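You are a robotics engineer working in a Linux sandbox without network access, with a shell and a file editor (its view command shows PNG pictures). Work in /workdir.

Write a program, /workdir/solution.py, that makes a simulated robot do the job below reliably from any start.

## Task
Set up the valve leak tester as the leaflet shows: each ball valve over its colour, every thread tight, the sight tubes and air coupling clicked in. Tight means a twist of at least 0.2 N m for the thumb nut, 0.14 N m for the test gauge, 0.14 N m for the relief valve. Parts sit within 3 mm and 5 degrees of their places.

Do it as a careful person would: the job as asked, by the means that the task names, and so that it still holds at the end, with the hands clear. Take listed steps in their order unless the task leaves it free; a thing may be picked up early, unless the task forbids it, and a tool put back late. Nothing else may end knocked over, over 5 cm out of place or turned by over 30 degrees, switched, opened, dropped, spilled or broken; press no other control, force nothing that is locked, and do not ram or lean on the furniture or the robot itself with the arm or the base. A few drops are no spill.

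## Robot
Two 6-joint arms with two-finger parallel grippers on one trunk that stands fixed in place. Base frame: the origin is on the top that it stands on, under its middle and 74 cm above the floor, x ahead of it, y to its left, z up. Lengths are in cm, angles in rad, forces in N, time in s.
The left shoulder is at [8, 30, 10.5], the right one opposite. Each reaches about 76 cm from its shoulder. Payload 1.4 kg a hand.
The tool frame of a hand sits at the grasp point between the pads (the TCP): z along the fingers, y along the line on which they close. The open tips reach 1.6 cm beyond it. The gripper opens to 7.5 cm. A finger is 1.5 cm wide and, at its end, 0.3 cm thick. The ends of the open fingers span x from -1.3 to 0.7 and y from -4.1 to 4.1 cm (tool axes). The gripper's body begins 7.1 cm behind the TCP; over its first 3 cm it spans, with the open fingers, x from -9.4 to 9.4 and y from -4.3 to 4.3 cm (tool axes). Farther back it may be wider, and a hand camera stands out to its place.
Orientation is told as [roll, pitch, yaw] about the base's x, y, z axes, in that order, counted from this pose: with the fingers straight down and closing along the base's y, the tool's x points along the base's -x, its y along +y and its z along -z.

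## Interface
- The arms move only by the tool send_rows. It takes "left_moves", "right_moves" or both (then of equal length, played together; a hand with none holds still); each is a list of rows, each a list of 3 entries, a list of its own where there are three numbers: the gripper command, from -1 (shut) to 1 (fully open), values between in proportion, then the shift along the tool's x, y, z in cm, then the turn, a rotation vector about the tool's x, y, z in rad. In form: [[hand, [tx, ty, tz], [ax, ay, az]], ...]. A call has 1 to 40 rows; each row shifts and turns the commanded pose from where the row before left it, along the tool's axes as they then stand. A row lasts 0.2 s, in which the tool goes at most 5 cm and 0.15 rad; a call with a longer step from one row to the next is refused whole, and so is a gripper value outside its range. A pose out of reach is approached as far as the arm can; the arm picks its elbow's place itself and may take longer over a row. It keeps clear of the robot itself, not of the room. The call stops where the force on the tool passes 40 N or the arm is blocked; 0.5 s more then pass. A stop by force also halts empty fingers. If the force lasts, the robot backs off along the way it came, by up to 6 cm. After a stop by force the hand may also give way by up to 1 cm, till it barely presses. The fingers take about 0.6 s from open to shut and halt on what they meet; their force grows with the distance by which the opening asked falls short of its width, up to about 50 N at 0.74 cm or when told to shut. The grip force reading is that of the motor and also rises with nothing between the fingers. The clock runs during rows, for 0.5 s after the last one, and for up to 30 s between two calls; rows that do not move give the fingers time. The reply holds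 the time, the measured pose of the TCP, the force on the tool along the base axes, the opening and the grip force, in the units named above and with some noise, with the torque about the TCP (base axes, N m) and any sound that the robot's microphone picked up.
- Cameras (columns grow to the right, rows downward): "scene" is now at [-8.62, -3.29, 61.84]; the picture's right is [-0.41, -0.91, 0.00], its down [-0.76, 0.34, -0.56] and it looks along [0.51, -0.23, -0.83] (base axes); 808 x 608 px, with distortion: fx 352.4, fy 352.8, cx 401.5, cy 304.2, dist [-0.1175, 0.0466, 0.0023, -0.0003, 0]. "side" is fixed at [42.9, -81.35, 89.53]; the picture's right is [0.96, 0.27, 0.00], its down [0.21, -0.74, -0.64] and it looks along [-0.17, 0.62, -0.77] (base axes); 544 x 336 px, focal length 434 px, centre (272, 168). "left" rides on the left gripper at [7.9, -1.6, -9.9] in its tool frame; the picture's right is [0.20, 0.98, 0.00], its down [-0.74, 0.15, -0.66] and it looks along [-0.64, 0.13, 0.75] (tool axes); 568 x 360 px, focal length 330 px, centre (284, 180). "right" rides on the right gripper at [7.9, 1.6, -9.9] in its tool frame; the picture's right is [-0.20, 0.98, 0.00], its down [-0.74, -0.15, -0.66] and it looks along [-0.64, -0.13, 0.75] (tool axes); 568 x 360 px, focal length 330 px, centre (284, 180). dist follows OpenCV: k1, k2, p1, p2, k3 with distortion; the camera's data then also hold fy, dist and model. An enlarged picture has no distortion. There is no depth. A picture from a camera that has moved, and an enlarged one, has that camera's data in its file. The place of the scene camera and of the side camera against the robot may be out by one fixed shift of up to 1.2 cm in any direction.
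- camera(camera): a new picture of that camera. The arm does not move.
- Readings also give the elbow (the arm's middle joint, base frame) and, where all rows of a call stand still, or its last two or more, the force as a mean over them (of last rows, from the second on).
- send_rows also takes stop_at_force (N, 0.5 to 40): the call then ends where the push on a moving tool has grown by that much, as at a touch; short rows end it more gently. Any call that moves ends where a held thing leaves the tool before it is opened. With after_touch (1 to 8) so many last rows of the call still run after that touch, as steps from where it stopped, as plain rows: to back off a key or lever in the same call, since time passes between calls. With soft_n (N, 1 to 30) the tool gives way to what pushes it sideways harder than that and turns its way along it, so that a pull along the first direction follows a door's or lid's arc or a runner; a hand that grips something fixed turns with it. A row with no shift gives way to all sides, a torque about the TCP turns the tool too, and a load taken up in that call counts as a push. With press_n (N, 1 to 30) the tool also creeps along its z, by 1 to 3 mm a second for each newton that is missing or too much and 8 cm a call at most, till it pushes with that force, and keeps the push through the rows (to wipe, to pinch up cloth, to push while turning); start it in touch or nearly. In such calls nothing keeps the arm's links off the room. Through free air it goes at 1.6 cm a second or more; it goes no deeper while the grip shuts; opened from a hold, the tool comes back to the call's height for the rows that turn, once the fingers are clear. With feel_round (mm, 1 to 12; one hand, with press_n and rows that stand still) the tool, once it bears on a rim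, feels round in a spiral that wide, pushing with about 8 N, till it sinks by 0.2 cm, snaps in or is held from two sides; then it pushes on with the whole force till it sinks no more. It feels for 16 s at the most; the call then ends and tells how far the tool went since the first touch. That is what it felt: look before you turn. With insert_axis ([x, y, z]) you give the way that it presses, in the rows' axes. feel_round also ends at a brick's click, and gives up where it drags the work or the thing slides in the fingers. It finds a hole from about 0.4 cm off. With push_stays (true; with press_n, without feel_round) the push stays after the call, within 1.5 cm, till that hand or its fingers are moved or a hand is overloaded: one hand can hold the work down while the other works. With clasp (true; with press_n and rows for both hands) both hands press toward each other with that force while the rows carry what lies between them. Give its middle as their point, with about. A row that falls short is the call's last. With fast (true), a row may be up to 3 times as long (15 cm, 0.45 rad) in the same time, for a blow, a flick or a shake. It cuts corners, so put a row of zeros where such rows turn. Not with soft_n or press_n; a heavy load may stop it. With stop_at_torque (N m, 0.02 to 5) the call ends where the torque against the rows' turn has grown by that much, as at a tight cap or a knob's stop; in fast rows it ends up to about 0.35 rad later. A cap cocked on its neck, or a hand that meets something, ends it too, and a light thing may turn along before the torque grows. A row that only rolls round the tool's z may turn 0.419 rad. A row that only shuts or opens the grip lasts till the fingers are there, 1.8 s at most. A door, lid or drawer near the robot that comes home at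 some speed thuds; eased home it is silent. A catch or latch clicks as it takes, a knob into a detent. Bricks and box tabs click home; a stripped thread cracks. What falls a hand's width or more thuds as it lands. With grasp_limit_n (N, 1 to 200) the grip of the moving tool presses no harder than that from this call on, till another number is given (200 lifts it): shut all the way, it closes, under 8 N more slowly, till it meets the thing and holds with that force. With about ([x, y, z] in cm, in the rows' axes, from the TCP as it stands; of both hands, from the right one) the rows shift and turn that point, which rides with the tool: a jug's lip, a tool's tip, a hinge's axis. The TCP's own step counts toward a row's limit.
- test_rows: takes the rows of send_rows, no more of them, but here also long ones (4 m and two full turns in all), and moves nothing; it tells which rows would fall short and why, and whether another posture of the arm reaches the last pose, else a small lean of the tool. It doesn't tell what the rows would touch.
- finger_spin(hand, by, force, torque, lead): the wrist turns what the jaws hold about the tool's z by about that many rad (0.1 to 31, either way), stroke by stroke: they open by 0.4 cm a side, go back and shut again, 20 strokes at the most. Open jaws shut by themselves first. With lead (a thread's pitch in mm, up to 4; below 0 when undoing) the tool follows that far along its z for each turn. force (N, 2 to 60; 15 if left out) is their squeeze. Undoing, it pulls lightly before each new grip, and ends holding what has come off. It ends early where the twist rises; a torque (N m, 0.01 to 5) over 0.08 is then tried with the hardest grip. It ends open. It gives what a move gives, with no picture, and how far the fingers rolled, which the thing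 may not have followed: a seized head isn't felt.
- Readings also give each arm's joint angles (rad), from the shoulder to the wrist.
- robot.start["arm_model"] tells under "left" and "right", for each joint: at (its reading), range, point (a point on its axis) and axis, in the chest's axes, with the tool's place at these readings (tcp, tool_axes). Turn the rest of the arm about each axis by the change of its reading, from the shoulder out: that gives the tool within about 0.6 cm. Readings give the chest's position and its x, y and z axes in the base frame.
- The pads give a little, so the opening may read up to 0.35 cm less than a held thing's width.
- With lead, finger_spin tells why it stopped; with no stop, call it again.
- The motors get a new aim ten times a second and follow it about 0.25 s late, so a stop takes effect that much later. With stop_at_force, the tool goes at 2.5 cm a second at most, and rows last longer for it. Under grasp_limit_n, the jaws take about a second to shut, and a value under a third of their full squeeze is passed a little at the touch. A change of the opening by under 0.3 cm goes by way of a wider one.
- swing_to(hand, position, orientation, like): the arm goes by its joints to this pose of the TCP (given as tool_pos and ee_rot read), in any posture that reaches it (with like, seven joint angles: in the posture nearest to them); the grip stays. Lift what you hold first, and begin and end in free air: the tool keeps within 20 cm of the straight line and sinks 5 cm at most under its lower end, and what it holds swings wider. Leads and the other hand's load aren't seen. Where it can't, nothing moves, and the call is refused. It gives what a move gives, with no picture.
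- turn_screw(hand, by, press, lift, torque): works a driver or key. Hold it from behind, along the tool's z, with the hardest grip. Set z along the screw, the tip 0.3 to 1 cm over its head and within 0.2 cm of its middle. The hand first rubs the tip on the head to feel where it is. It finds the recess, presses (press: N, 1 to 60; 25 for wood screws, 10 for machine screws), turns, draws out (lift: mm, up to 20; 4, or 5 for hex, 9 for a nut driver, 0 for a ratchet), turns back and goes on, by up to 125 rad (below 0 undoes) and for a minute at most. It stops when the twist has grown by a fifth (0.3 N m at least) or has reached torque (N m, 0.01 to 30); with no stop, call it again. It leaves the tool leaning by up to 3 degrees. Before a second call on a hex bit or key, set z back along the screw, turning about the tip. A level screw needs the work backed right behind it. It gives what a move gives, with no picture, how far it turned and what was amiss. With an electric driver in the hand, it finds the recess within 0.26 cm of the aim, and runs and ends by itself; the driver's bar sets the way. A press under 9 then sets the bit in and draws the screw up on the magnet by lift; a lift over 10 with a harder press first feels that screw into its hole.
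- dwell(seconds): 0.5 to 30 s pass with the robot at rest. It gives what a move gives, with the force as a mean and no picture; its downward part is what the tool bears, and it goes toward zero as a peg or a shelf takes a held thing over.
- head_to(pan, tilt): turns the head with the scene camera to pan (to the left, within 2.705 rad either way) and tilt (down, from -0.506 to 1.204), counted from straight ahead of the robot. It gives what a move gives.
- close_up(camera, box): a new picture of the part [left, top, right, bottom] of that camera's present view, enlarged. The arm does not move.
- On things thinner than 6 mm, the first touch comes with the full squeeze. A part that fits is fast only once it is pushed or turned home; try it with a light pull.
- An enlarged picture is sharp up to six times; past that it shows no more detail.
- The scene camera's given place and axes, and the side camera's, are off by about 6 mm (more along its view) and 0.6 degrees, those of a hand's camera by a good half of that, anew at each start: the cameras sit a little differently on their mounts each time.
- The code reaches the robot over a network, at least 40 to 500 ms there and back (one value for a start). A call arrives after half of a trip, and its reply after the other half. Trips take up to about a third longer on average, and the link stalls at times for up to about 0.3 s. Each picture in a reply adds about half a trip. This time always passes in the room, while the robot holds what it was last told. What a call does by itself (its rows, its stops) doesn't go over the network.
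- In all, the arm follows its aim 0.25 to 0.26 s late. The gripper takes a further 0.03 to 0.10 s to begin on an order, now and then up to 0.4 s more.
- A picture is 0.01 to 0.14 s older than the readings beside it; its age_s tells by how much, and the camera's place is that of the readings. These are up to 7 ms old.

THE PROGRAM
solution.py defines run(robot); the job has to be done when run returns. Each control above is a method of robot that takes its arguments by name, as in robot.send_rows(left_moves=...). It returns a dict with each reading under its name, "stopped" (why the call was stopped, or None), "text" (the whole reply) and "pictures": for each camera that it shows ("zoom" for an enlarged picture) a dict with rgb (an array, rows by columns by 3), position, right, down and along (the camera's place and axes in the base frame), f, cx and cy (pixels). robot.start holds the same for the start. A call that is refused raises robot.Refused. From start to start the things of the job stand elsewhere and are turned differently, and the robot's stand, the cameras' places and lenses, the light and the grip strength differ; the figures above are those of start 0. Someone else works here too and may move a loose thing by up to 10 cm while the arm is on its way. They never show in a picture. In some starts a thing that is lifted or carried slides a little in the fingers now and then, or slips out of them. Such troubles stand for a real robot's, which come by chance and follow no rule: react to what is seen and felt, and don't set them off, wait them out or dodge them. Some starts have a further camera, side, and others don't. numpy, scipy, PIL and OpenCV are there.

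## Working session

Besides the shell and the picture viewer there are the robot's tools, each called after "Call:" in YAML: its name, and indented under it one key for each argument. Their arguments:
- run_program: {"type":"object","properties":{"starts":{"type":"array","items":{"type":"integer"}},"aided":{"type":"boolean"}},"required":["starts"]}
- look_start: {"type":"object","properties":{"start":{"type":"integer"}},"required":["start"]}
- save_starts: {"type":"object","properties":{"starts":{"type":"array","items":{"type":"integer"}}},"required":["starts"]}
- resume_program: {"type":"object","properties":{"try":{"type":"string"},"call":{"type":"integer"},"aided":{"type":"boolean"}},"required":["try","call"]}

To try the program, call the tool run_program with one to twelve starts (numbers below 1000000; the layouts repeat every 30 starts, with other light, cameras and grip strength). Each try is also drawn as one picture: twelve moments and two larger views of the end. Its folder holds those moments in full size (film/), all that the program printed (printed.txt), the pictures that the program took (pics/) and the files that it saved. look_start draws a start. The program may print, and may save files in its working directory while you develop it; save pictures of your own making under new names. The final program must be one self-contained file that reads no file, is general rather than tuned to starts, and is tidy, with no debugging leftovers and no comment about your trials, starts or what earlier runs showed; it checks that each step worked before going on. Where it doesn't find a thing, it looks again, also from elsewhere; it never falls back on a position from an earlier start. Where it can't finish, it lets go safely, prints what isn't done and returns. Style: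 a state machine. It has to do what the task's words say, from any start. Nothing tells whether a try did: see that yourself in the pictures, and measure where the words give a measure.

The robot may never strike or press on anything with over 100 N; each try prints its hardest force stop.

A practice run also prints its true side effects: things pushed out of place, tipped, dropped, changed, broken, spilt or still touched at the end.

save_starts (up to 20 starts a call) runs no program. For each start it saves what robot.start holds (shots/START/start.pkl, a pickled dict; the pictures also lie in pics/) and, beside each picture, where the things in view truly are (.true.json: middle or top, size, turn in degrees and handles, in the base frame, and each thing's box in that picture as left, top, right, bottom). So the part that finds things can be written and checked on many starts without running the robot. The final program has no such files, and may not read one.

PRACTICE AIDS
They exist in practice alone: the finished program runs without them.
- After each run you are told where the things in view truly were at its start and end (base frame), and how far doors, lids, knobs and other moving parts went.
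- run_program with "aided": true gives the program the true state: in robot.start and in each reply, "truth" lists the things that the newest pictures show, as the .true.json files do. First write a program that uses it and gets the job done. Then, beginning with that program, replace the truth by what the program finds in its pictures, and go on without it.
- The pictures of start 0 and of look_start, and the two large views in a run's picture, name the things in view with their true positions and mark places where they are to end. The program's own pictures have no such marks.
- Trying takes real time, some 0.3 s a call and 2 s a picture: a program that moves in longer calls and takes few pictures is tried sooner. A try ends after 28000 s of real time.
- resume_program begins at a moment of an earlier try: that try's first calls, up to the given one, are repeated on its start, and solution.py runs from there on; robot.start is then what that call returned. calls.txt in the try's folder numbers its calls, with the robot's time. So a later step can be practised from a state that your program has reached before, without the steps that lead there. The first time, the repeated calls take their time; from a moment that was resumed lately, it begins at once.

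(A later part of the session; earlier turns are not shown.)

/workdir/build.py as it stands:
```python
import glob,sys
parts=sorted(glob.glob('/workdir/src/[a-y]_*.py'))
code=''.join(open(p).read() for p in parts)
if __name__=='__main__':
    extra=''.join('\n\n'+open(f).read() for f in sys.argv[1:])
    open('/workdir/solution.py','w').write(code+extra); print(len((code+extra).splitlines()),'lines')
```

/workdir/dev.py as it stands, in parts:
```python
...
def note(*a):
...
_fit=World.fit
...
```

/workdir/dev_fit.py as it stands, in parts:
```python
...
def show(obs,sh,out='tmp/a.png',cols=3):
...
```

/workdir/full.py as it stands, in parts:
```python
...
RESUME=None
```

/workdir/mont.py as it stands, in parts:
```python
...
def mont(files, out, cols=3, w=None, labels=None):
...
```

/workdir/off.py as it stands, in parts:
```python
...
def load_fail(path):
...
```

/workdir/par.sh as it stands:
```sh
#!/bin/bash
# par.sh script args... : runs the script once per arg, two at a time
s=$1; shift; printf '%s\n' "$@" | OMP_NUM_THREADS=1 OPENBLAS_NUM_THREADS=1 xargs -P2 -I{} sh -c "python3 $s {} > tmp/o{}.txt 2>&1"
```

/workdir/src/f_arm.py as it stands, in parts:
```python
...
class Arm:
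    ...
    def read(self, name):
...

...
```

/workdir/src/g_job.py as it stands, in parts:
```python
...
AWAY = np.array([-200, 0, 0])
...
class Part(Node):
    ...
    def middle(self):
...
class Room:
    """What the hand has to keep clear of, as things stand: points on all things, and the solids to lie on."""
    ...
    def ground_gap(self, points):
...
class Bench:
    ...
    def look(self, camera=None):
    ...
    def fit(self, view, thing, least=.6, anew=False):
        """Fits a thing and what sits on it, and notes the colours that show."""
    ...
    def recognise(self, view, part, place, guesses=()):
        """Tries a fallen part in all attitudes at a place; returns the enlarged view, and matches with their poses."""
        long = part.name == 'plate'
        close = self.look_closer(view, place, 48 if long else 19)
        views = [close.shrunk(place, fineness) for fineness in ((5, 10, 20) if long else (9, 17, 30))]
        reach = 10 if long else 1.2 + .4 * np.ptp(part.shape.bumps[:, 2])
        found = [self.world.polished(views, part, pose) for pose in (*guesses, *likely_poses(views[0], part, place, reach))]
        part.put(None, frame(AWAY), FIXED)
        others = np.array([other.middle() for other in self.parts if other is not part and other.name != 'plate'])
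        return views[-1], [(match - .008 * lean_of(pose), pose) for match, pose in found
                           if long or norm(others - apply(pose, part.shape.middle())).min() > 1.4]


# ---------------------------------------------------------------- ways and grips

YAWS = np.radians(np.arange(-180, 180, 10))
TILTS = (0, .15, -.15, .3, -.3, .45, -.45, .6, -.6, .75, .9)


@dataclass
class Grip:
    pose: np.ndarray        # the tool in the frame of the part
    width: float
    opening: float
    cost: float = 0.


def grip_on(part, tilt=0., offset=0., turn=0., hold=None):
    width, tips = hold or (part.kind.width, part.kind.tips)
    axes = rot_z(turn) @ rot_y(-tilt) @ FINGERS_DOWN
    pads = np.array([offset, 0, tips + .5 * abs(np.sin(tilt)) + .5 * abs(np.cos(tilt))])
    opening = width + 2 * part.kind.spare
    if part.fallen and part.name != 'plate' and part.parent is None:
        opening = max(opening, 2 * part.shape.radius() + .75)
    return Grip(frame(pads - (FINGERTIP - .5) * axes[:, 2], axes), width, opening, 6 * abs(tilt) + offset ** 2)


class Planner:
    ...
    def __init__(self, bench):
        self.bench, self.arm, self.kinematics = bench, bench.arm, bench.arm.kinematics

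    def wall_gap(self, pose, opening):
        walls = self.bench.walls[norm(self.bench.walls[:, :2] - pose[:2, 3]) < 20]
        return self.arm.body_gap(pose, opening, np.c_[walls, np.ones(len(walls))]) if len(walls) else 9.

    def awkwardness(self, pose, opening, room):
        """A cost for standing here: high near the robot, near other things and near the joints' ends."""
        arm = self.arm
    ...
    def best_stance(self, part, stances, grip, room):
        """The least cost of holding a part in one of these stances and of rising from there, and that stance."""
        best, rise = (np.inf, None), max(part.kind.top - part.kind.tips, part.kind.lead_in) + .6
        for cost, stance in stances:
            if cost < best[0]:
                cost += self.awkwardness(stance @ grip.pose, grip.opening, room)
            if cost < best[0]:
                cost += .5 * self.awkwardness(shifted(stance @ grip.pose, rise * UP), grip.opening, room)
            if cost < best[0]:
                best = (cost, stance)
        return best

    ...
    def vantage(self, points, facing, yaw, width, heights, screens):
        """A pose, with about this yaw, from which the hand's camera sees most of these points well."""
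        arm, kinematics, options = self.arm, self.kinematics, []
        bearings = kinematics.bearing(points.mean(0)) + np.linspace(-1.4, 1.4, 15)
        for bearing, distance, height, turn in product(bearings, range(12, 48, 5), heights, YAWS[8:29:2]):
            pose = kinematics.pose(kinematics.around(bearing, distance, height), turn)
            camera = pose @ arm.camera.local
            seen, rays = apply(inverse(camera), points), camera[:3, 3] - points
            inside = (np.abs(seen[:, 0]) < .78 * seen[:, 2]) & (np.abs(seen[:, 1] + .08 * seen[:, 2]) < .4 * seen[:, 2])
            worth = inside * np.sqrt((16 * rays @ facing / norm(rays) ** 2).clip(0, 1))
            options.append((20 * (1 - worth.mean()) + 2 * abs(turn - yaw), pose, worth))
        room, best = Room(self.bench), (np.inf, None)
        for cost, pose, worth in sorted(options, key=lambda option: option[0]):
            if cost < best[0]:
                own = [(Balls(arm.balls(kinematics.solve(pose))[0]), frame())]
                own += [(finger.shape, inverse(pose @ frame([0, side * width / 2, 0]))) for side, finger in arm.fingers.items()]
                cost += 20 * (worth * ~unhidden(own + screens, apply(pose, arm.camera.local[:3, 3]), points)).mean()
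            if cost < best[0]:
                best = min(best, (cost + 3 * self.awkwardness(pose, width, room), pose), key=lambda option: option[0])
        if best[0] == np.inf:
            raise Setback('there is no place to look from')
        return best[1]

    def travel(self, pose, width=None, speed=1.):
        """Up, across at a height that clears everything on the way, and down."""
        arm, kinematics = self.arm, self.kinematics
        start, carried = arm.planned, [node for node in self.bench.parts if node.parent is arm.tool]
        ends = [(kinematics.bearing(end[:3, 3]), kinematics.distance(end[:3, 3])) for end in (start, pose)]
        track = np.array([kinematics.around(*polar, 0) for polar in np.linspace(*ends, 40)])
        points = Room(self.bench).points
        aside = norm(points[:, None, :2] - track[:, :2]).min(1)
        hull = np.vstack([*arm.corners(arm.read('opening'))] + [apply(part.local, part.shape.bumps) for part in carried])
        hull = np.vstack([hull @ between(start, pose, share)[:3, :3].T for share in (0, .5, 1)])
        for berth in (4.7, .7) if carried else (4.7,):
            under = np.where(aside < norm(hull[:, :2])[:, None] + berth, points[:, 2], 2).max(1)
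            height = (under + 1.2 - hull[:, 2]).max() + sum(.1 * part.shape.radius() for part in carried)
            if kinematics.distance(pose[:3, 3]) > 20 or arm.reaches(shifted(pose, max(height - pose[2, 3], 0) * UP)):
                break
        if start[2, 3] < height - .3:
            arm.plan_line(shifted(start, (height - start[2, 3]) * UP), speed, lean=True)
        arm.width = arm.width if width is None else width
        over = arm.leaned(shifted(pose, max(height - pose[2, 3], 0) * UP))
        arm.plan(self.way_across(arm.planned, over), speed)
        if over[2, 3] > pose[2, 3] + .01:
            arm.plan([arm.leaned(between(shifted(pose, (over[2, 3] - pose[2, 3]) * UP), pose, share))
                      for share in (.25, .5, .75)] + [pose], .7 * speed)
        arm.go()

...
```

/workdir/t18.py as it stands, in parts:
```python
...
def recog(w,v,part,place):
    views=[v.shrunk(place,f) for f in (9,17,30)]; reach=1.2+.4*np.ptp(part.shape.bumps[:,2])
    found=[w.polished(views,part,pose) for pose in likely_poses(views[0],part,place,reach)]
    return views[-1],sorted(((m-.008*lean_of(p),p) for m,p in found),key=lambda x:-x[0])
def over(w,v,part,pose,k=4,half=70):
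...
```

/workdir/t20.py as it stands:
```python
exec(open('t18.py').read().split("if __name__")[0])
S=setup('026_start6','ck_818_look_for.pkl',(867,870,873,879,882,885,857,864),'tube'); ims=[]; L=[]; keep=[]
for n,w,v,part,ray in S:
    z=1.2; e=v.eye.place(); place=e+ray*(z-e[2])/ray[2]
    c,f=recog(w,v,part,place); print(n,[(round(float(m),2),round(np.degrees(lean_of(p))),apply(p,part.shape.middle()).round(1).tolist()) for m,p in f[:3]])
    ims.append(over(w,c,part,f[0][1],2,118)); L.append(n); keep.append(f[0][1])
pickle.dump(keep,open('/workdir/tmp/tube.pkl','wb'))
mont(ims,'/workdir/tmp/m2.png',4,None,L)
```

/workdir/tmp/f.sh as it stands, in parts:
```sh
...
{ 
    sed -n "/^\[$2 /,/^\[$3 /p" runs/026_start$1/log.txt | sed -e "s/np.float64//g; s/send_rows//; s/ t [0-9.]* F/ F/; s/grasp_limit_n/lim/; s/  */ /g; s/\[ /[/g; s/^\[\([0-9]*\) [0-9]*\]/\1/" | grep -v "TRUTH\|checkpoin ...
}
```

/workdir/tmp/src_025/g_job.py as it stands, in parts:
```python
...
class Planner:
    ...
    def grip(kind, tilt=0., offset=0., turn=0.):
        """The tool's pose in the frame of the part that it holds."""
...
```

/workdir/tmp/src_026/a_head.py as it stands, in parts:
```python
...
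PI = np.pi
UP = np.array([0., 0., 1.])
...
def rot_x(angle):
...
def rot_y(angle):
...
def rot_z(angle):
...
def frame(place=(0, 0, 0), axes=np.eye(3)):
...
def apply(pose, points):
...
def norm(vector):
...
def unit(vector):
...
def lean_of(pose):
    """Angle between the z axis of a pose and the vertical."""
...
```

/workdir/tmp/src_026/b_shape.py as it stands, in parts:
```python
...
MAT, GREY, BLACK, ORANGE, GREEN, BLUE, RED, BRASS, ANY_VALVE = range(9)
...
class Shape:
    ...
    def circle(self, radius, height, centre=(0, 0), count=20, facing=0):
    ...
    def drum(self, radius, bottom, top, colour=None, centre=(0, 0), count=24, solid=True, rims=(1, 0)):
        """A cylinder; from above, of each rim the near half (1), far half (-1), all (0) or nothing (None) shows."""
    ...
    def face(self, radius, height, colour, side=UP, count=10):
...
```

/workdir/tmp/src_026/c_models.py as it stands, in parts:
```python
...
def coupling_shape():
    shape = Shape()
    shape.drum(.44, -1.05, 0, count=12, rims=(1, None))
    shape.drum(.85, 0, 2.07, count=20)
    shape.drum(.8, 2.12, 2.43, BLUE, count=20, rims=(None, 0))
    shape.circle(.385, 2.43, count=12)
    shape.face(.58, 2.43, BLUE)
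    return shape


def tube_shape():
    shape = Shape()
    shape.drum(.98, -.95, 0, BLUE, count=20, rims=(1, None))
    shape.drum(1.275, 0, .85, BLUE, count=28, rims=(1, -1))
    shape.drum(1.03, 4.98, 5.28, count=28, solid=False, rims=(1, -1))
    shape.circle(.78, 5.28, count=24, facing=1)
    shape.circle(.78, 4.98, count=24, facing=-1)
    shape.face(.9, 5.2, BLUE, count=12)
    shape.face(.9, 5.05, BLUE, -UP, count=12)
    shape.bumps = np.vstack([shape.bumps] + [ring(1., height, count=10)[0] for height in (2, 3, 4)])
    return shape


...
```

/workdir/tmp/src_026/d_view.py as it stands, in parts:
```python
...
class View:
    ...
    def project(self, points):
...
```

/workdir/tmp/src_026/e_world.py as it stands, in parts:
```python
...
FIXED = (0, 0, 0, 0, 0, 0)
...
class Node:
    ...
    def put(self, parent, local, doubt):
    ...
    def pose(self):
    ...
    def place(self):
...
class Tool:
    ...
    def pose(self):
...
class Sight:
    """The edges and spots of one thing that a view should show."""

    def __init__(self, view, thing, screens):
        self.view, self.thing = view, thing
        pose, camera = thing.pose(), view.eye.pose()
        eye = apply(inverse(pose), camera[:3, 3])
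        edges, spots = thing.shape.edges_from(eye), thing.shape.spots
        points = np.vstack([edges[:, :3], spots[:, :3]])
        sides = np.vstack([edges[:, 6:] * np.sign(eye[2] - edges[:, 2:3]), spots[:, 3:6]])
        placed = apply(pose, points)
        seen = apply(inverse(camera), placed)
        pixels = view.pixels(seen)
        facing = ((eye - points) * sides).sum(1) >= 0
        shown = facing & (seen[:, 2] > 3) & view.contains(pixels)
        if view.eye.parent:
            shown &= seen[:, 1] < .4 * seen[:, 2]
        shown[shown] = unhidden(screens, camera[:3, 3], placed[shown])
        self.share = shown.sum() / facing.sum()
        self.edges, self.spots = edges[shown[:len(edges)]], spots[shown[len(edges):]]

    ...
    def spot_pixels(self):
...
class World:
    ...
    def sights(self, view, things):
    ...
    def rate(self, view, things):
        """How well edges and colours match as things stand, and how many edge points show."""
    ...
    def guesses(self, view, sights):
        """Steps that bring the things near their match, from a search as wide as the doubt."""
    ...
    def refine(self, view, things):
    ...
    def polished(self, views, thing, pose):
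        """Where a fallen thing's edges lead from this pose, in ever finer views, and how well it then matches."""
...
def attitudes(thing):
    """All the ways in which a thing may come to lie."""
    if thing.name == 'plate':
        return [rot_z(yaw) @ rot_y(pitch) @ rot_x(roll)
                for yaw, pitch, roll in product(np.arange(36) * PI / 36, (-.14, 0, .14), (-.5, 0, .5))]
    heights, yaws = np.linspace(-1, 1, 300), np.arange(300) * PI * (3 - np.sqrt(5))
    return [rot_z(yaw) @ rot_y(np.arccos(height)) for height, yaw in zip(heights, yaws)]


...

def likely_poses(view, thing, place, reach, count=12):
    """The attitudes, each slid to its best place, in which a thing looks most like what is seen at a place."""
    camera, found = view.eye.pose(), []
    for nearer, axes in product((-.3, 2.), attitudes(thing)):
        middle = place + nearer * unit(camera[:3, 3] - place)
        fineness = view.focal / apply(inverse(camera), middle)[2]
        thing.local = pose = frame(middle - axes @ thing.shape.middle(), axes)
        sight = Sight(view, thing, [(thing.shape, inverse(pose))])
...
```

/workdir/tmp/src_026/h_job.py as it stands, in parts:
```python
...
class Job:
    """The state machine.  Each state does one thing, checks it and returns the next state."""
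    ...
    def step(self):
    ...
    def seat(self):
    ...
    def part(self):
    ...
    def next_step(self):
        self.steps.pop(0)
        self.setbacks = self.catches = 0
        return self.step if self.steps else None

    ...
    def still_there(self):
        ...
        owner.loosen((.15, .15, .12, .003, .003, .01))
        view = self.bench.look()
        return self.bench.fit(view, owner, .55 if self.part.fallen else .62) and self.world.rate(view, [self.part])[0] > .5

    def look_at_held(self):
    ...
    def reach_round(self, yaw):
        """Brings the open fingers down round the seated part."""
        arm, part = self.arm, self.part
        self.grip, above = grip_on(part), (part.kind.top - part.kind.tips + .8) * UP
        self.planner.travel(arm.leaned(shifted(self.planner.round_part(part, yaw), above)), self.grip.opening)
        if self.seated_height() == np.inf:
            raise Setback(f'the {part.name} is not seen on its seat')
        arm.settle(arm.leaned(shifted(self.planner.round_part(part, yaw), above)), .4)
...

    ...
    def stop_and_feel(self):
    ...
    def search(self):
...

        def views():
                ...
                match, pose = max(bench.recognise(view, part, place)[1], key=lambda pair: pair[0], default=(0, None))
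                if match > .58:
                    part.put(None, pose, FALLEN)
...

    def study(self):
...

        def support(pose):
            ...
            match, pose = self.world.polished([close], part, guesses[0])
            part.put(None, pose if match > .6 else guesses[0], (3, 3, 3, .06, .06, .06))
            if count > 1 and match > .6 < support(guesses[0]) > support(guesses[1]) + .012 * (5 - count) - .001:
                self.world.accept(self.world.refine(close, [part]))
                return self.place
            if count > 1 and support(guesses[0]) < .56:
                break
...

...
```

View /workdir/tmp/m.png

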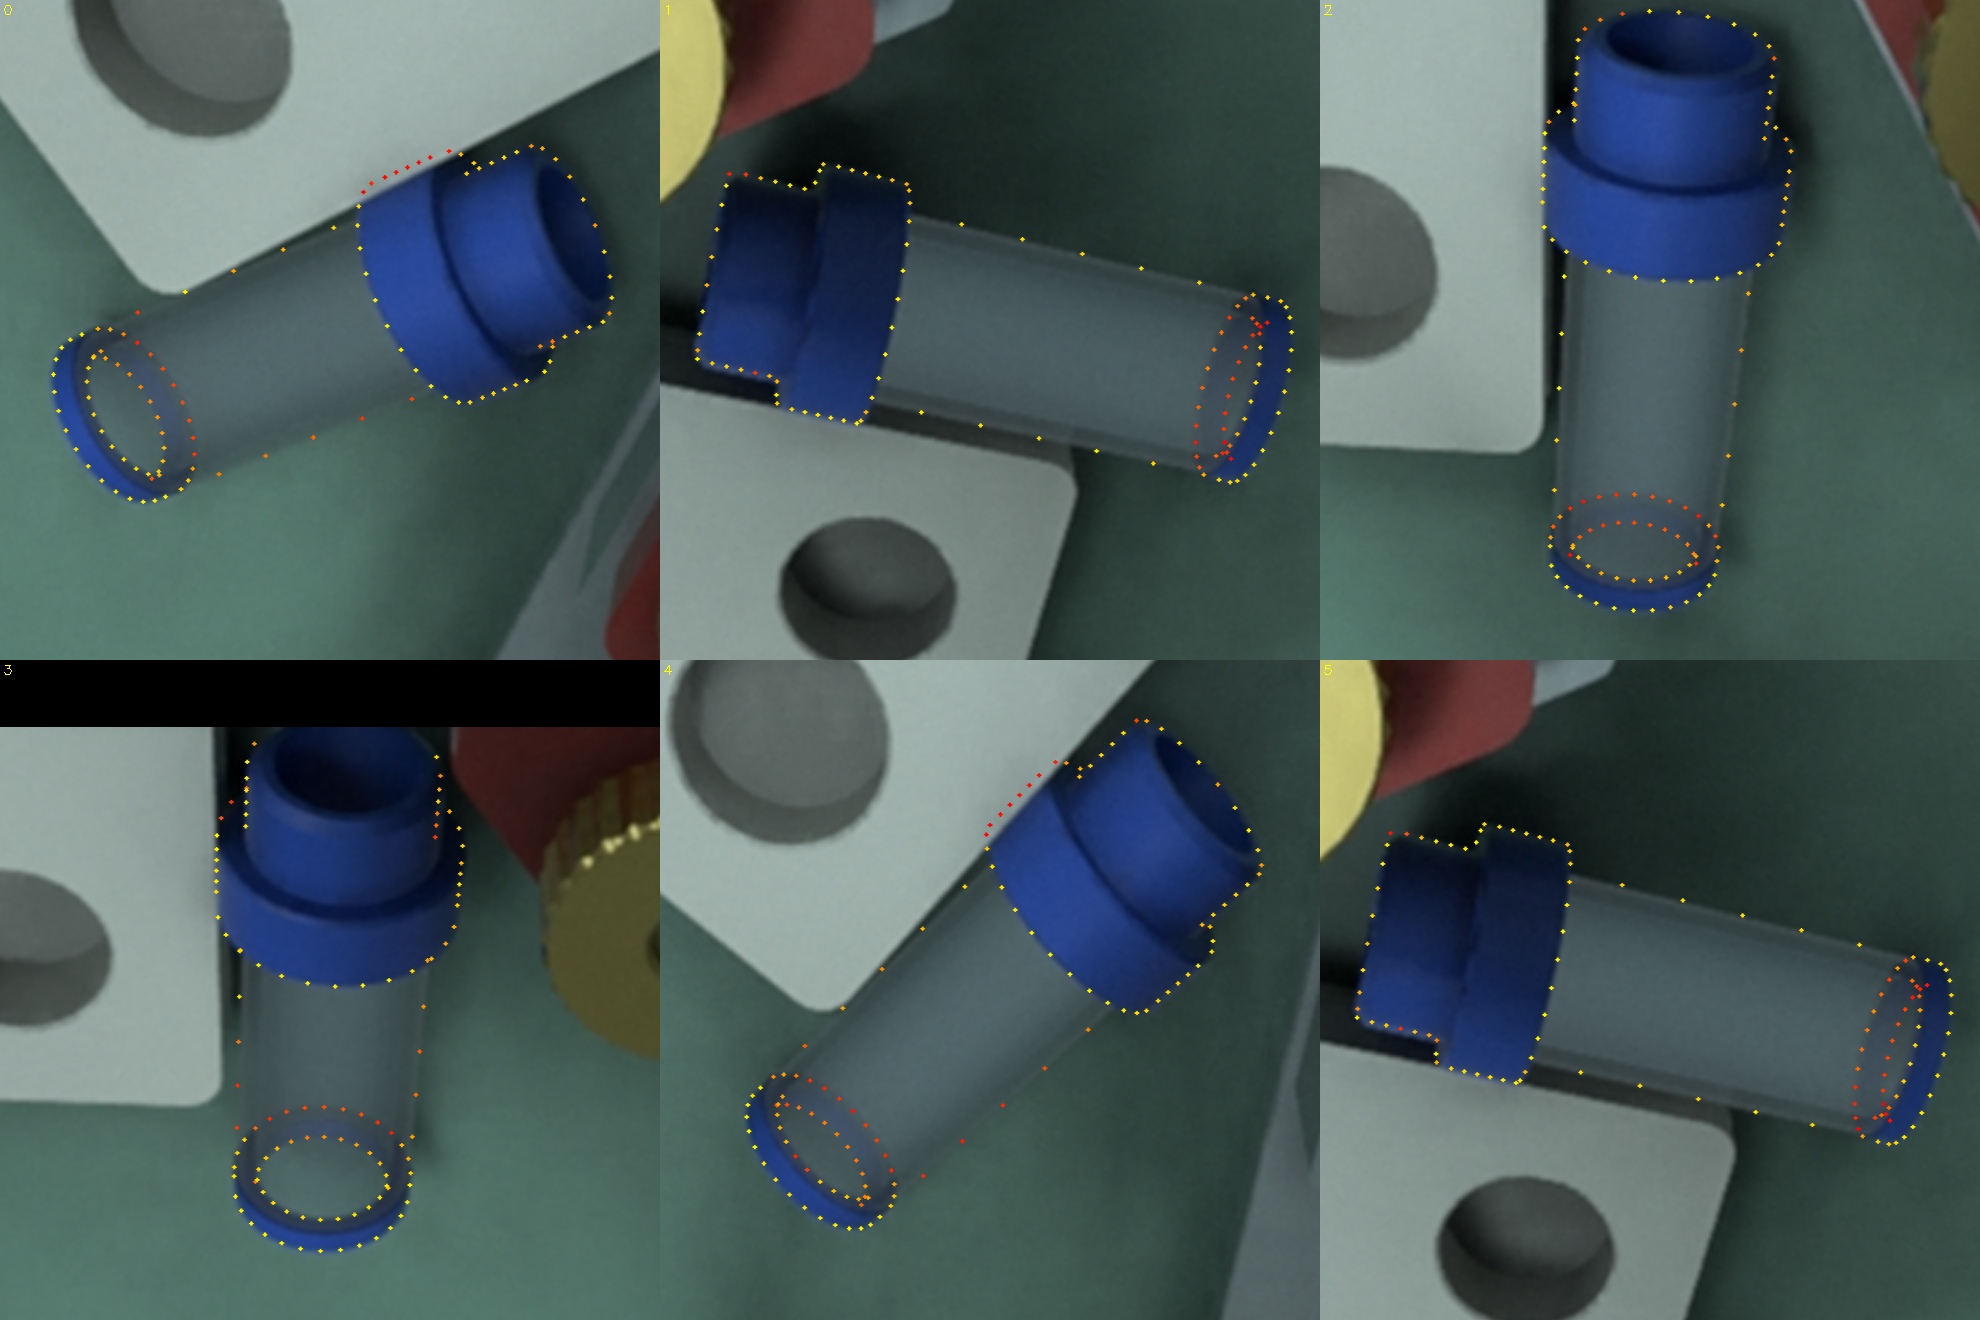

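```bash
cd /workdir && python3 - <<'EOF'
def edit(p,*pairs):
    s=open(p).read()
    for a,b in pairs:
        assert s.count(a)==1,(p,a,s.count(a))
        s=s.replace(a,b)
    open(p,'w').write(s)
edit('src/c_models.py',
("""    shape.drum(.44, -1.05, 0, count=12, rims=(1, None))
    shape.drum(.85, 0, 2.07, count=20)
    shape.drum(.8, 2.12, 2.43, BLUE, count=20, rims=(None, 0))
    shape.circle(.385, 2.43, count=12)
""","""    shape.drum(.49, -.93, 0, count=12, rims=(1, None))
    shape.drum(.89, .04, 1.83, count=20, rims=(1, None))
    shape.drum(.78, 1.94, 2.43, BLUE, count=20, rims=(0, -1))
    shape.circle(.375, 2.43, count=12)
"""),
("""    shape.drum(1.275, 0, .85, BLUE, count=28, rims=(1, -1))
    shape.drum(1.03, 4.98, 5.28, count=28, solid=False, rims=(1, -1))
""","""    shape.drum(1.275, 0, .86, BLUE, count=28, rims=(1, -1))
    shape.drum(1.03, 5., 5.28, BLUE, count=28, solid=False, rims=(1, -1))
"""),
("""    shape.circle(.78, 4.98, count=24, facing=-1)
    shape.face(.9, 5.2, BLUE, count=12)
    shape.face(.9, 5.05, BLUE, -UP, count=12)
""","""    shape.circle(.78, 5., count=24, facing=-1)
    shape.face(.9, 5.2, BLUE, count=12)
"""))
edit('src/e_world.py',
('''    """All the ways in which a thing may come to lie."""
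    if thing.name == 'plate':
        return [rot_z(yaw) @ rot_y(pitch) @ rot_x(roll)
                for yaw, pitch, roll in product(np.arange(36) * PI / 36, (-.14, 0, .14), (-.5, 0, .5))]
    heights, yaws = np.linspace(-1, 1, 300), np.arange(300) * PI * (3 - np.sqrt(5))
    return [rot_z(yaw) @ rot_y(np.arccos(height)) for height, yaw in zip(heights, yaws)]
''','''    """The ways in which a thing may come to lie: on flat ground, and propped up on something."""
    if thing.name == 'plate':
        yaws = np.arange(36) * PI / 36
        return [rot_z(yaw) for yaw in yaws], [rot_z(yaw) @ rot_y(pitch) @ rot_x(roll)
                                              for yaw, pitch, roll in product(yaws, (-.14, 0, .14), (-.5, 0, .5))]
    flat = [rot_z(yaw) @ rot_y(lean) for yaw, lean in product(np.arange(48) * PI / 24, thing.kind.leans)]
    heights, yaws = np.linspace(-1, 1, 300), np.arange(300) * PI * (3 - np.sqrt(5))
    return flat, [rot_z(yaw) @ rot_y(np.arccos(height)) for height, yaw in zip(heights, yaws)]
'''),
("def likely_poses(view, thing, place, reach, count=12):","def likely_poses(view, thing, place, reach, ways, count):"),
("product((-.3, 2.), attitudes(thing))","product((-.3, 2.), ways)"))
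edit('src/g_job.py',
("""        reach = 10 if long else 1.2 + .4 * np.ptp(part.shape.bumps[:, 2])
        found = [self.world.polished(views, part, pose) for pose in (*guesses, *likely_poses(views[0], part, place, reach))]
        part.put(None, frame(AWAY), FIXED)
        others = np.array([other.middle() for other in self.parts if other is not part and other.name != 'plate'])
        return views[-1], [(match - .008 * lean_of(pose), pose) for match, pose in found
                           if long or norm(others - apply(pose, part.shape.middle())).min() > 1.4]
""","""        part.put(None, frame(AWAY), FIXED)
        for shrunk in views:
            self.blank_others(shrunk, part)
        reach, poses = 10 if long else 1.2 + .45 * np.ptp(part.shape.bumps[:, 2]), list(guesses)
        for ways, count in zip(attitudes(part), (4, 11)):
            poses += likely_poses(views[0], part, place, reach, ways, count)
        found = [self.world.polished(views, part, pose) for pose in poses]
        part.put(None, frame(AWAY), FIXED)
        others = np.array([other.middle() for other in self.parts if other is not part and other.name != 'plate'])
        room = Room(self, part)

        def oddness(pose):
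            hovering = abs(room.ground_gap(apply(pose, part.shape.bumps)).min())
            return .008 * lean_of(pose) + np.clip(.04 * (hovering - .8), 0, .07)
        return views[-1], [(match - oddness(pose), pose) for match, pose in found
                           if long or norm(others - apply(pose, part.shape.middle())).min() > 1.4]

    def blank_others(self, view, part):
        \"\"\"Takes a part's colour out of a view where other parts account for it.\"\"\"
        others = [other for other in self.parts if other is not part and other.colour == part.colour]
        for sight in self.world.sights(view, others):
            radius = .3 * view.focal / norm(sight.thing.middle() - view.eye.place())
            for pixel in sight.spot_pixels()[0].round().astype(int):
                cv2.circle(view.colours[part.colour], pixel.tolist(), int(radius + .5), 0, -1)
"""),
("""    pads = np.array([offset, 0, tips + .5 * abs(np.sin(tilt)) + .5 * abs(np.cos(tilt))])
    opening = width + 2 * part.kind.spare
""","""    opening = width + 2 * part.kind.spare
    if part.fallen and part.name == 'valve' and not hold:
        tips += .2
    pads = np.array([offset, 0, tips + .5 * abs(np.sin(tilt)) + .5 * abs(np.cos(tilt))])
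"""),
("""        self.bench, self.arm, self.kinematics = bench, bench.arm, bench.arm.kinematics
""","""        self.bench, self.arm, self.kinematics = bench, bench.arm, bench.arm.kinematics
        self.goal, self.shunned = frame(AWAY), []

    def ill_luck(self, pose):
        \"\"\"A cost for going again where something has gone wrong in this step.\"\"\"
        return 5 * sum(norm(pose[:2, 3] - other[:2, 3]) < 2.5 and norm(pose[:3, :3] - other[:3, :3]).max() < .45
                       for other in self.shunned)
"""),
("""                cost += self.awkwardness(stance @ grip.pose, grip.opening, room)
""","""                cost += self.awkwardness(stance @ grip.pose, grip.opening, room) + self.ill_luck(stance @ grip.pose)
"""),
("""                best = min(best, (cost + 3 * self.awkwardness(pose, width, room), pose), key=lambda option: option[0])
""","""                cost += 3 * self.awkwardness(pose, width, room) + self.ill_luck(pose)
                best = min(best, (cost, pose), key=lambda option: option[0])
"""),
("""        arm, kinematics = self.arm, self.kinematics
        start, carried""","""        arm, kinematics, self.goal = self.arm, self.kinematics, pose
        start, carried"""))
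edit('src/h_job.py',
("""        self.setbacks = self.catches = 0
        return self.step if""","""        self.setbacks, self.catches, self.planner.shunned = 0, 0, []
        return self.step if"""),
("""        view = self.bench.look()
        return self.bench.fit(view, owner, .55 if self.part.fallen else .62) and self.world.rate(view, [self.part])[0] > .5
""","""        view, least = self.bench.look(), .48 if self.part.fallen else .62
        return self.bench.fit(view, owner, least) and self.world.rate(view, [self.part])[0] > least - .12
"""),
("""        arm, part = self.arm, self.part
        self.stop_and_feel()
""","""        arm, part = self.arm, self.part
        self.planner.shunned.append(self.planner.goal)
        self.planner.goal = frame(AWAY)
        self.stop_and_feel()
"""),
("if match > .58:","if match > .56:"),
("""            part.put(None, pose if match > .6 else guesses[0], (3, 3, 3, .06, .06, .06))
            if count > 1 and match > .6 < support(guesses[0]) > support(guesses[1]) + .012 * (5 - count) - .001:
""","""            part.put(None, pose if match > .57 else guesses[0], (3, 3, 3, .06, .06, .06))
            lead = support(guesses[0]) - support(guesses[1])
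            if count > 1 and min(match, support(guesses[0])) > .57 and lead > .012 * (5 - count) - .001:
"""),
("support(guesses[0]) < .56","support(guesses[0]) < .54"))
EOF
sed -i 's/found=\[w.polished(views,part,pose) for pose in likely_poses(views\[0\],part,place,reach)\]/found=[w.polished(views,part,pose) for ways,c in zip(attitudes(part),(4,11)) for pose in likely_poses(views[0],part,place,reach,ways,c)]/; s/reach=1.2+.4\*/reach=1.2+.45*/' t18.py
cp tmp/cpl.pkl tmp/cpl0.pkl; python3 t18.py | sed 's/np.float64//g'; python3 t20.py
cat > t22.py <<'EOF'
exec(open('off.py').read())
for f in sorted(glob.glob('/workdir/runs/026_start6/fail_*_tube.pkl')+glob.glob('/workdir/runs/026_start6/fail_*_coupl.pkl')+glob.glob('/workdir/runs/026_start22/fail_*_coupl.pkl')):
    job,v,things=load_fail(f); STATE['job']=None; t=things[0]; w=job.world
    a=_fit(w,v,things,.1,False); t.shape=t.kind.model(); b=_fit(w,v,things,.1,False); print(f[-30:],t.parent and t.parent.name,round(a,2),round(b,2),w.rate(v,things))
EOF
python3 t22.py
```

```text
693 [((0.76), 89, array([30.5, 26.7,  4.1])), ((0.57), 90, array([30.4, 27.6,  2.5])), ((0.56), 85, array([30.4, 27.6,  2.5]))]
699 [((0.82), 89, array([30.7, 27.2,  3.8])), ((0.82), 88, array([30.7, 27.2,  3.8])), ((0.82), 88, array([30.7, 27.2,  3.7]))]
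717 [((0.75), 89, array([29.8,  0. ,  1.1])), ((0.75), 89, array([29.8,  0. ,  1.1])), ((0.74), 89, array([29.8,  0. ,  1.1]))]
720 [((0.8), 92, array([30.1,  0.1,  1.2])), ((0.8), 92, array([30.1,  0.1,  1.2])), ((0.8), 91, array([30.1,  0. ,  1.1]))]
723 [((0.71), 85, array([29.7, -0. ,  1.1])), ((0.7), 88, array([29.8, -0.1,  1. ])), ((0.7), 88, array([29.8, -0. ,  1. ]))]
730 [((0.78), 89, array([29.6,  0.2,  0.9])), ((0.78), 89, array([29.6,  0.2,  0.8])), ((0.78), 89, array([29.6,  0.2,  0.9]))]
733 [((0.73), 89, array([29.9, -0. ,  1.1])), ((0.73), 89, array([29.9, -0. ,  1.1])), ((0.73), 89, array([29.8, -0. ,  1.1]))]
742 [((0.77), 90, array([30.2,  0.1,  1. ])), ((0.74), 100, array([30.1,  0.1,  1.1])), ((0.56), 67, array([29.9, -0.4,  0.4]))]
867 [(0.7, 92, [44.6, -26.6, 1.6]), (0.69, 92, [44.6, -26.6, 1.6]), (0.69, 92, [44.6, -26.6, 1.6])]
870 [(0.61, 92, [44.5, -26.7, 1.6]), (0.61, 92, [44.5, -26.7, 1.6]), (0.6, 93, [44.5, -26.7, 1.6])]
873 [(0.69, 92, [44.5, -26.6, 1.5]), (0.69, 92, [44.5, -26.6, 1.5]), (0.69, 92, [44.5, -26.6, 1.5])]
879 [(0.76, 92, [44.5, -26.7, 1.7]), (0.76, 92, [44.5, -26.7, 1.7]), (0.76, 92, [44.6, -26.7, 1.6])]
882 [(0.65, 92, [44.6, -26.5, 1.5]), (0.64, 92, [44.6, -26.6, 1.5]), (0.64, 92, [44.6, -26.6, 1.5])]
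885 [(0.63, 93, [44.5, -26.7, 1.6]), (0.63, 93, [44.5, -26.7, 1.7]), (0.62, 93, [44.5, -26.7, 1.6])]
857 [(0.58, 92, [44.9, -27.2, 1.6]), (0.58, 92, [44.9, -27.2, 1.5]), (0.58, 92, [44.9, -27.2, 1.6])]
864 [(0.84, 1, [45.3, -35.3, 4.3]), (0.84, 1, [45.4, -35.3, 4.3]), (0.53, 35, [44.7, -34.8, 3.7])]
026_start22/fail_481_coupl.pkl tool 0.51 0.62 (np.float64(0.2776924487324259), np.float32(0.91458637), 57)
/026_start6/fail_212_coupl.pkl tool 0.49 0.68 (np.float64(0.605862988241346), np.float32(0.6244738), 65)
/026_start6/fail_213_coupl.pkl tool 0.0 0.0 (np.float64(0.5488787541680284), np.float32(0.57750934), 62)
/026_start6/fail_214_coupl.pkl tool 0.49 0.0 (np.float64(0.5036854479038001), np.float32(0.5694223), 62)
s/026_start6/fail_261_tube.pkl None 0.0 0.7 (np.float64(0.31936141915914174), np.float32(0.6177092), 81)
s/026_start6/fail_344_tube.pkl None 0.0 0.7 (np.float64(0.3115503780246523), np.float32(0.6088218), 82)
s/026_start6/fail_403_tube.pkl None 0.0 0.7 (np.float64(0.3882360083067736), np.float32(0.6154819), 81)
s/026_start6/fail_428_tube.pkl None 0.0 0.69 (np.float64(0.2860223928125337), np.float32(0.5653893), 81)
s/026_start6/fail_497_tube.pkl None 0.0 0.7 (np.float64(0.2537006399724546), np.float32(0.5451035), 81)
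```

```bash
cd /workdir && cat > t23.py <<'EOF'
exec(open('t18.py').read().split("if __name__")[0])
ims=[]
for f in sorted(glob.glob('/workdir/runs/026_start*/fail_*_coupl.pkl'))[:12]:
    job,v,things=load_fail(f); STATE['job']=None; t=things[0]; w=job.world
    if t.parent is None: continue
    t.shape=t.kind.model(); r0=w.rate(v,things); cov=w.refine(v,things); r=w.rate(v,things); pose=t.pose(); w.step=w.step*0
    print(f[-36:],t.parent.name,np.round(r0,2),np.round(r,2)); ims.append(over(w,v,t,pose,5,45))
    c=v.project(t.middle()).astype(int); m=np.pad(v.colours[BLUE],45)[c[1]:c[1]+90,c[0]:c[0]+90]; m=cv2.cvtColor(cv2.resize((m*255).astype(np.uint8),None,fx=5,fy=5),cv2.COLOR_GRAY2BGR)
    for p in w.sights(v,[t])[0].spot_pixels()[0]: cv2.circle(m,tuple(((p-c+45.5)*5).astype(int)),3,(0,0,255),-1)
    ims.append(m)
mont(ims[:12],'/workdir/tmp/m.png',4)
EOF
python3 t23.py
```

```text
/runs/026_start22/fail_481_coupl.pkl tool [ 0.28  0.91 57.  ] [ 0.62  1.   60.  ]
r/runs/026_start6/fail_212_coupl.pkl tool [ 0.61  0.62 65.  ] [ 0.67  0.65 63.  ]
r/runs/026_start6/fail_213_coupl.pkl tool [ 0.55  0.58 62.  ] [ 0.66  0.46 62.  ]
r/runs/026_start6/fail_214_coupl.pkl tool [ 0.5   0.57 62.  ] [ 0.65  0.48 63.  ]
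```

View /workdir/tmp/m.png

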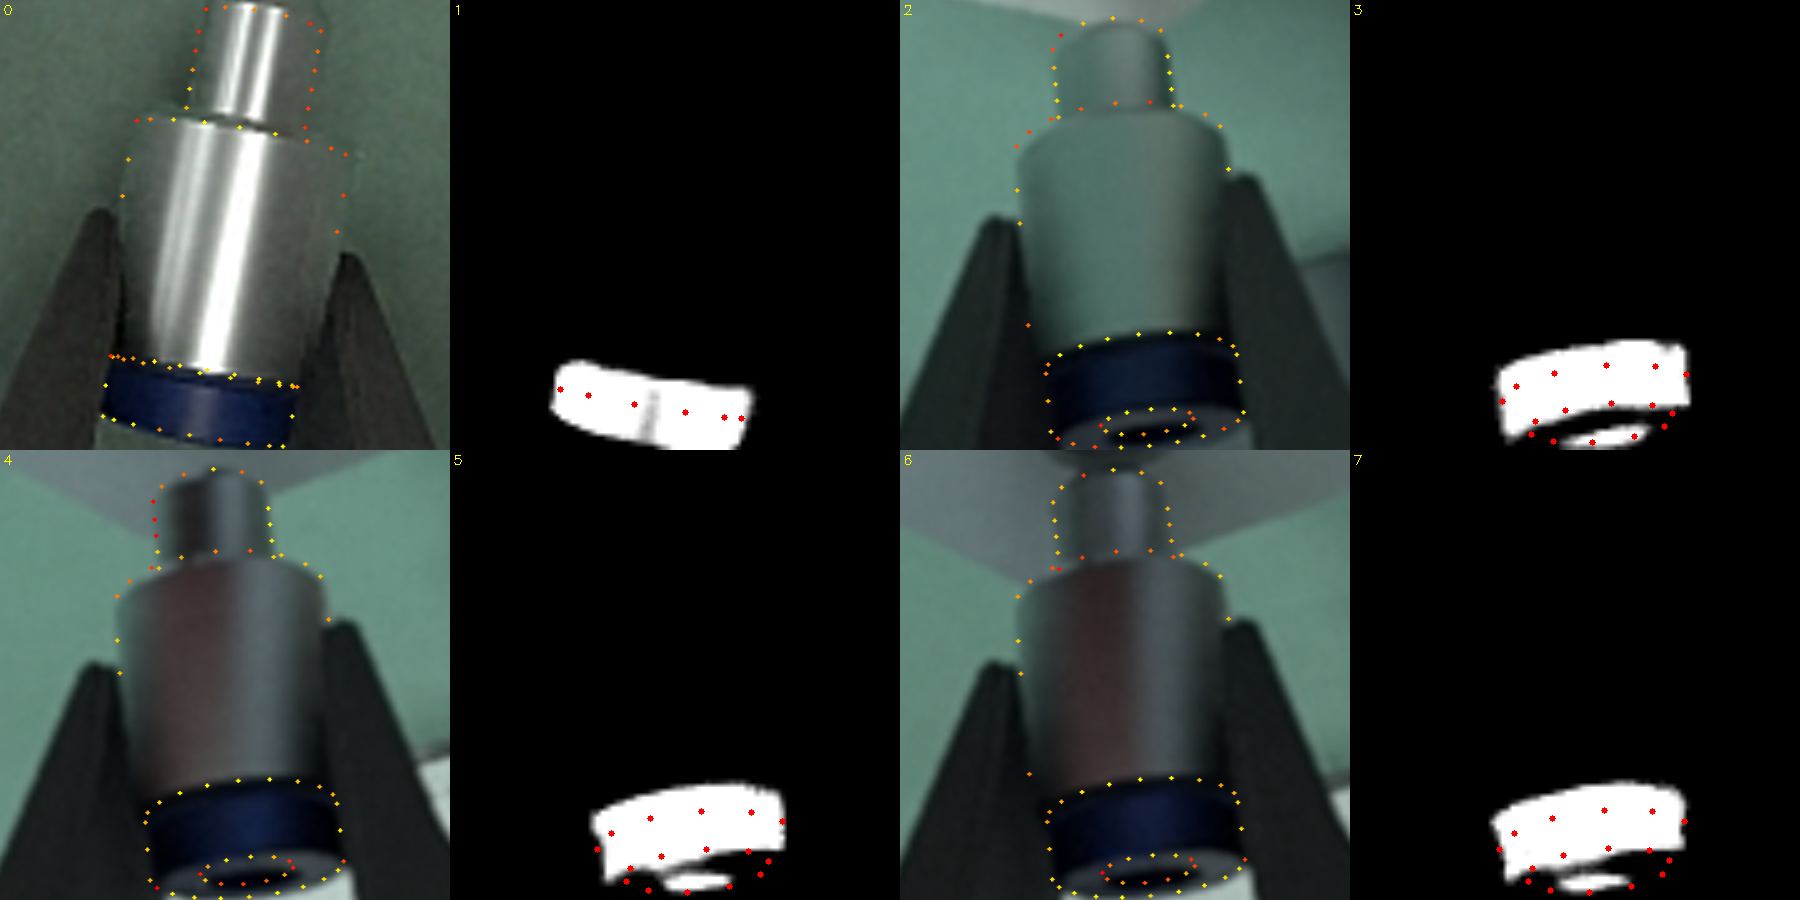

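```bash
cd /workdir && python3 - <<'EOF'
def edit(p,*pairs):
    s=open(p).read()
    for a,b in pairs:
        assert s.count(a)==1,(p,a,s.count(a))
        s=s.replace(a,b)
    open(p,'w').write(s)
edit('src/e_world.py',
("        facing = ((eye - points) * sides).sum(1) >= 0\n","        facing = (unit(eye - points) * sides).sum(1) >= np.repeat([0, self.GRAZING], [len(edges), len(spots)])\n"),
('''    """The edges and spots of one thing that a view should show."""
''','''    """The edges and spots of one thing that a view should show."""
    GRAZING = .28       # seen more flatly than this, a face mirrors the room and loses its colour
'''))
EOF
python3 t22.py; python3 t18.py | sed 's/np.float64//g' | cut -c1-100; python3 t20.py; ./par.sh mock.py 3 9 0 15; cat tmp/o3.txt tmp/o9.txt tmp/o0.txt tmp/o15.txt; cat t_find.py | head -40
```

```text
026_start22/fail_481_coupl.pkl tool 0.52 0.62 (np.float64(0.2776924487324259), np.float32(0.8975037), 57)
/026_start6/fail_212_coupl.pkl tool 0.6 0.72 (np.float64(0.605862988241346), np.float32(0.84753764), 65)
/026_start6/fail_213_coupl.pkl tool 0.63 0.72 (np.float64(0.5488787541680284), np.float32(0.89454365), 62)
/026_start6/fail_214_coupl.pkl tool 0.59 0.69 (np.float64(0.5036854479038001), np.float32(0.9109405), 62)
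s/026_start6/fail_261_tube.pkl None 0.0 0.71 (np.float64(0.31936141915914174), np.float32(0.7615975), 81)
s/026_start6/fail_344_tube.pkl None 0.0 0.71 (np.float64(0.3115503780246523), np.float32(0.7305616), 82)
s/026_start6/fail_403_tube.pkl None 0.0 0.7 (np.float64(0.3882360083067736), np.float32(0.743575), 81)
s/026_start6/fail_428_tube.pkl None 0.0 0.69 (np.float64(0.2860223928125337), np.float32(0.72314256), 81)
s/026_start6/fail_497_tube.pkl None 0.0 0.7 (np.float64(0.2537006399724546), np.float32(0.6666667), 81)
693 [((0.76), 89, array([30.5, 26.7,  4.1])), ((0.57), 90, array([30.4, 27.6,  2.5])), ((0.55), 69, 
699 [((0.82), 89, array([30.7, 27.2,  3.8])), ((0.82), 88, array([30.7, 27.2,  3.8])), ((0.82), 88, 
717 [((0.75), 89, array([29.8,  0. ,  1.1])), ((0.74), 89, array([29.8,  0. ,  1.1])), ((0.74), 89, 
720 [((0.8), 92, array([30.1,  0.1,  1.2])), ((0.8), 92, array([30.1,  0.1,  1.2])), ((0.8), 91, arr
723 [((0.7), 88, array([29.8, -0.1,  1. ])), ((0.7), 88, array([29.8, -0. ,  1. ])), ((0.7), 88, arr
730 [((0.78), 89, array([29.6,  0.2,  0.9])), ((0.78), 89, array([29.6,  0.2,  0.9])), ((0.56), 144,
733 [((0.73), 89, array([29.9, -0. ,  1.1])), ((0.73), 89, array([29.9, -0. ,  1.1])), ((0.73), 89, 
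742 [((0.77), 90, array([30.2,  0.2,  1.1])), ((0.77), 90, array([30.2,  0.1,  1. ])), ((0.75), 100,
867 [(0.7, 92, [44.6, -26.6, 1.6]), (0.7, 92, [44.6, -26.6, 1.6]), (0.69, 92, [44.6, -26.6, 1.6])]
870 [(0.61, 92, [44.5, -26.7, 1.6]), (0.61, 92, [44.5, -26.7, 1.6]), (0.53, 78, [44.5, -26.7, 1.7])]
873 [(0.69, 92, [44.5, -26.6, 1.5]), (0.69, 92, [44.5, -26.6, 1.5]), (0.69, 92, [44.5, -26.6, 1.5])]
879 [(0.76, 92, [44.5, -26.7, 1.7]), (0.76, 92, [44.5, -26.7, 1.7]), (0.75, 92, [44.6, -26.7, 1.6])]
882 [(0.65, 92, [44.6, -26.5, 1.5]), (0.65, 92, [44.6, -26.6, 1.5]), (0.64, 92, [44.6, -26.6, 1.5])]
885 [(0.62, 93, [44.5, -26.7, 1.6]), (0.62, 93, [44.5, -26.7, 1.6]), (0.52, 79, [44.5, -26.7, 1.7])]
857 [(0.58, 92, [44.9, -27.2, 1.6]), (0.58, 92, [44.9, -27.2, 1.6]), (0.58, 92, [44.9, -27.2, 1.5])]
864 [(0.84, 1, [45.4, -35.3, 4.3]), (0.53, 40, [44.3, -34.4, 4.2]), (0.51, 35, [44.7, -34.8, 3.7])]
3 left r [20, 10, 14, 20, 16, 17] trays [29, 28, 35, 43, 36, 27]
The leak tester is set up.
    455 calls 3931 rows 98 pics 28s {'self': (0.8, 'thumb nut 2', 'run_down'), 'finger': (0.4, 'ball valve 6', 'insert'), 'body': (1.0, 'clamp plate', 'let_go'), 'wall': (-0.2, 'clamp plate', 'pick_up'), 'fground': (0.4, 'ball valve 6', 'insert'), 'bground': (2.3, 'ball valve 4', 'insert')} valve:0.15 valve:0.60 valve:0.30 plate:-0.45/6.7 nut[1.2,0.1] nut[1.2,0.2] rel[1.9,0.0] tube:-0.15
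9 left r [28, 21, 22, 30, 27, 27] trays [36, 27, 45, 46, 43, 37]
The leak tester is set up.
    352 calls 3628 rows 99 pics 27s {'self': (2.4, None, 'calibrate'), 'finger': (0.4, 'sight tube 2', 'insert'), 'body': (4.7, 'clamp plate', 'pick_up'), 'fground': (0.3, 'clamp plate', 'let_go'), 'bground': (4.8, 'clamp plate', 'pick_up'), 'wall': (3.3, 'gauge', 'place')} plate:-0.15/0.9
0 right r [28, 30, 37, 34, 36, 39] trays [19, 36, 56, 34, 47, 46]
The leak tester is set up.
    347 calls 3562 rows 98 pics 23s {'self': (2.3, 'ball valve 6', 'pick_up'), 'wall': (2.1, 'clamp plate', 'pick_up'), 'fground': (0.4, 'ball valve 3', 'insert'), 'bground': (3.3, 'air coupling', 'insert'), 'finger': (0.4, 'ball valve 3', 'insert'), 'body': (3.7, 'air coupling', 'insert')} valve:0.15 plate:-0.15/0.9 gauge:-0.45 relie:-0.30 coupl:-0.75
15 left r [19, 10, 15, 19, 16, 17] trays [35, 27, 31, 40, 32, 27]
The leak tester is set up.
    470 calls 3950 rows 98 pics 35s {'self': (0.5, 'clamp plate', 'let_go'), 'finger': (0.3, 'sight tube 3', 'insert'), 'body': (1.0, 'clamp plate', 'let_go'), 'wall': (2.6, 'air coupling', 'pick_up'), 'fground': (0.5, 'thumb nut 2', 'pick_up'), 'bground': (3.8, 'clamp plate', 'let_go')} valve:0.15 valve:0.45 valve:0.30 plate:-0.45/6.7 nut[1.2,0.2] rel[1.7,0.1] tube:-0.15
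import build; exec(build.code); import truth,pickle,time,sys; from mont import mont
np.set_printoptions(suppress=True,linewidth=200)
GRID=[(x,y) for x in(-4.6,0,4.6) for y in(-2.3,2.3)]
def kit(w):
    o={}
    o['manifold']=Node(w,'manifold',None,frame([0,0,BLOCK_TOP]),FIXED,manifold_shape()); o['plate']=Node(w,'plate',None,frame([0,0,1.2]),FIXED,plate_shape())
    for n,h,sh in(('valves',2.3,lambda:valve_shape(ANY_VALVE)),('tubes',1.6,tube_shape)):
        t=o[n]=Node(w,n,None,frame([0,0,h]),FIXED,tray_shape(6.8,4.4,h,GRID))
        for p in GRID: Node(w,'p',t,frame([*p,0]),SEATED,sh())
    t=o['fit']=Node(w,'fit',None,frame([0,0,1.7]),FIXED,tray_shape(6.6,1.7,1.7,[(-5,0),(0,0),(5,0)]))
    for x,sh in((-5,relief_shape),(0,gauge_shape),(5,coupling_shape)): Node(w,'p',t,frame([x,0,0]),SEATED,sh())
    o['nut']=Node(w,'nut',None,frame(),FIXED,nut_shape()); return o
if __name__=='__main__':
  for s in range(0,30):
    p=truth.start(s)['pictures']['scene']; w=World(); eye=Node(w,'eye',None,View.given_pose(p),FIXED); v=View(p,mat_colour(p['rgb']),eye); o=kit(w); T=truth.things(s); t0=time.time(); line=f'{s:2d}'
    for n,tn in(('manifold',None),('plate','clamp plate'),('valves','ball valve'),('tubes','sight tube'),('fit','test gauge'),('nut','thumb nut')):
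        f=search(v,o[n],(30,10),70,.3 if n=='nut' else .4,1 if n=='nut' else 72); c=[t['centre'][:2] for t in T if t['name']==tn]
        if n=='nut': line+=' nut '+' '.join(f'{a:.2f}/{min([norm(b[:2,3]-x) for x in c]+[99]):.0f}' for a,b in f[:3])
        elif n=='manifold': line+=f' M {f[0][0]:.2f} {f[0][1][:2,3].round().astype(int)}'
        else: line+=f' {n[:2]} {f[0][0]:.2f}/{norm(f[0][1][:2,3]-np.mean(c,0)) if c else -1:.1f}/{max([a for a,b in f if norm(b[:2,3]-f[0][1][:2,3])>12]+[0]):.2f}'
    print(line,round(time.time()-t0,1))
```

```bash
cd /workdir && cat > drop2.py <<'EOF'
# experiment: open the fingers in mid-carry, so that the recovery has to run
def pick_drops(robot):
    s=robot.start; rng=np.random.default_rng(int(s['pictures']['scene']['rgb'][::20,::20].sum()))
    first=rng.choice(['valve','valve','valve','air coupling','air coupling','clamp plate','thumb nut 1','thumb nut 2','gauge','relief valve'])
    return [f'ball valve {rng.integers(1,7)}' if first=='valve' else str(first),f'sight tube {rng.integers(1,7)}']
_carry=Job.carry
def carry(self):
    todo=STATE.setdefault('drops',pick_drops(self.robot) if not RESUME else [])
    if self.seat.label in todo:
        todo.remove(self.seat.label); real=self.robot.send_rows; arm=self.arm; rng=np.random.default_rng(STATE['calls']); key=arm.hand+'_moves'
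        def once(**a):
            del self.robot.send_rows
            rows=a[key]; n=int(rng.integers(3,len(rows)+1)); rows=[list(r) for r in rows[:n]]
            for r in rows[-2:]: r[0]=2*(self.grip.width+1.5)/7.5-1
            real(**{key:rows}); note('FORCED DROP',self.seat.label,n,len(a[key])); print('FORCED DROP',self.seat.label); r=dict(real(**{key:[[-1,[0,0,0],[0,0,0]]]})); r['stopped']='dropped'; return r
        self.robot.send_rows=once
    return _carry(self)
carry.__name__='carry'; Job.carry=carry
_recover=Job.recover
def recover(self):
    if STATE['calls']>1200: self.setbacks=99; print('CAPPED'); return self.step
    return _recover(self)
recover.__name__='recover'; Job.recover=recover
EOF
python3 build.py dev.py full.py drop2.py; df -h /workdir | tail -1; du -sh runs
```

```text
2396 lines
/dev/vda        252G  9.0G   73G  12% /
7.4G	runs
```

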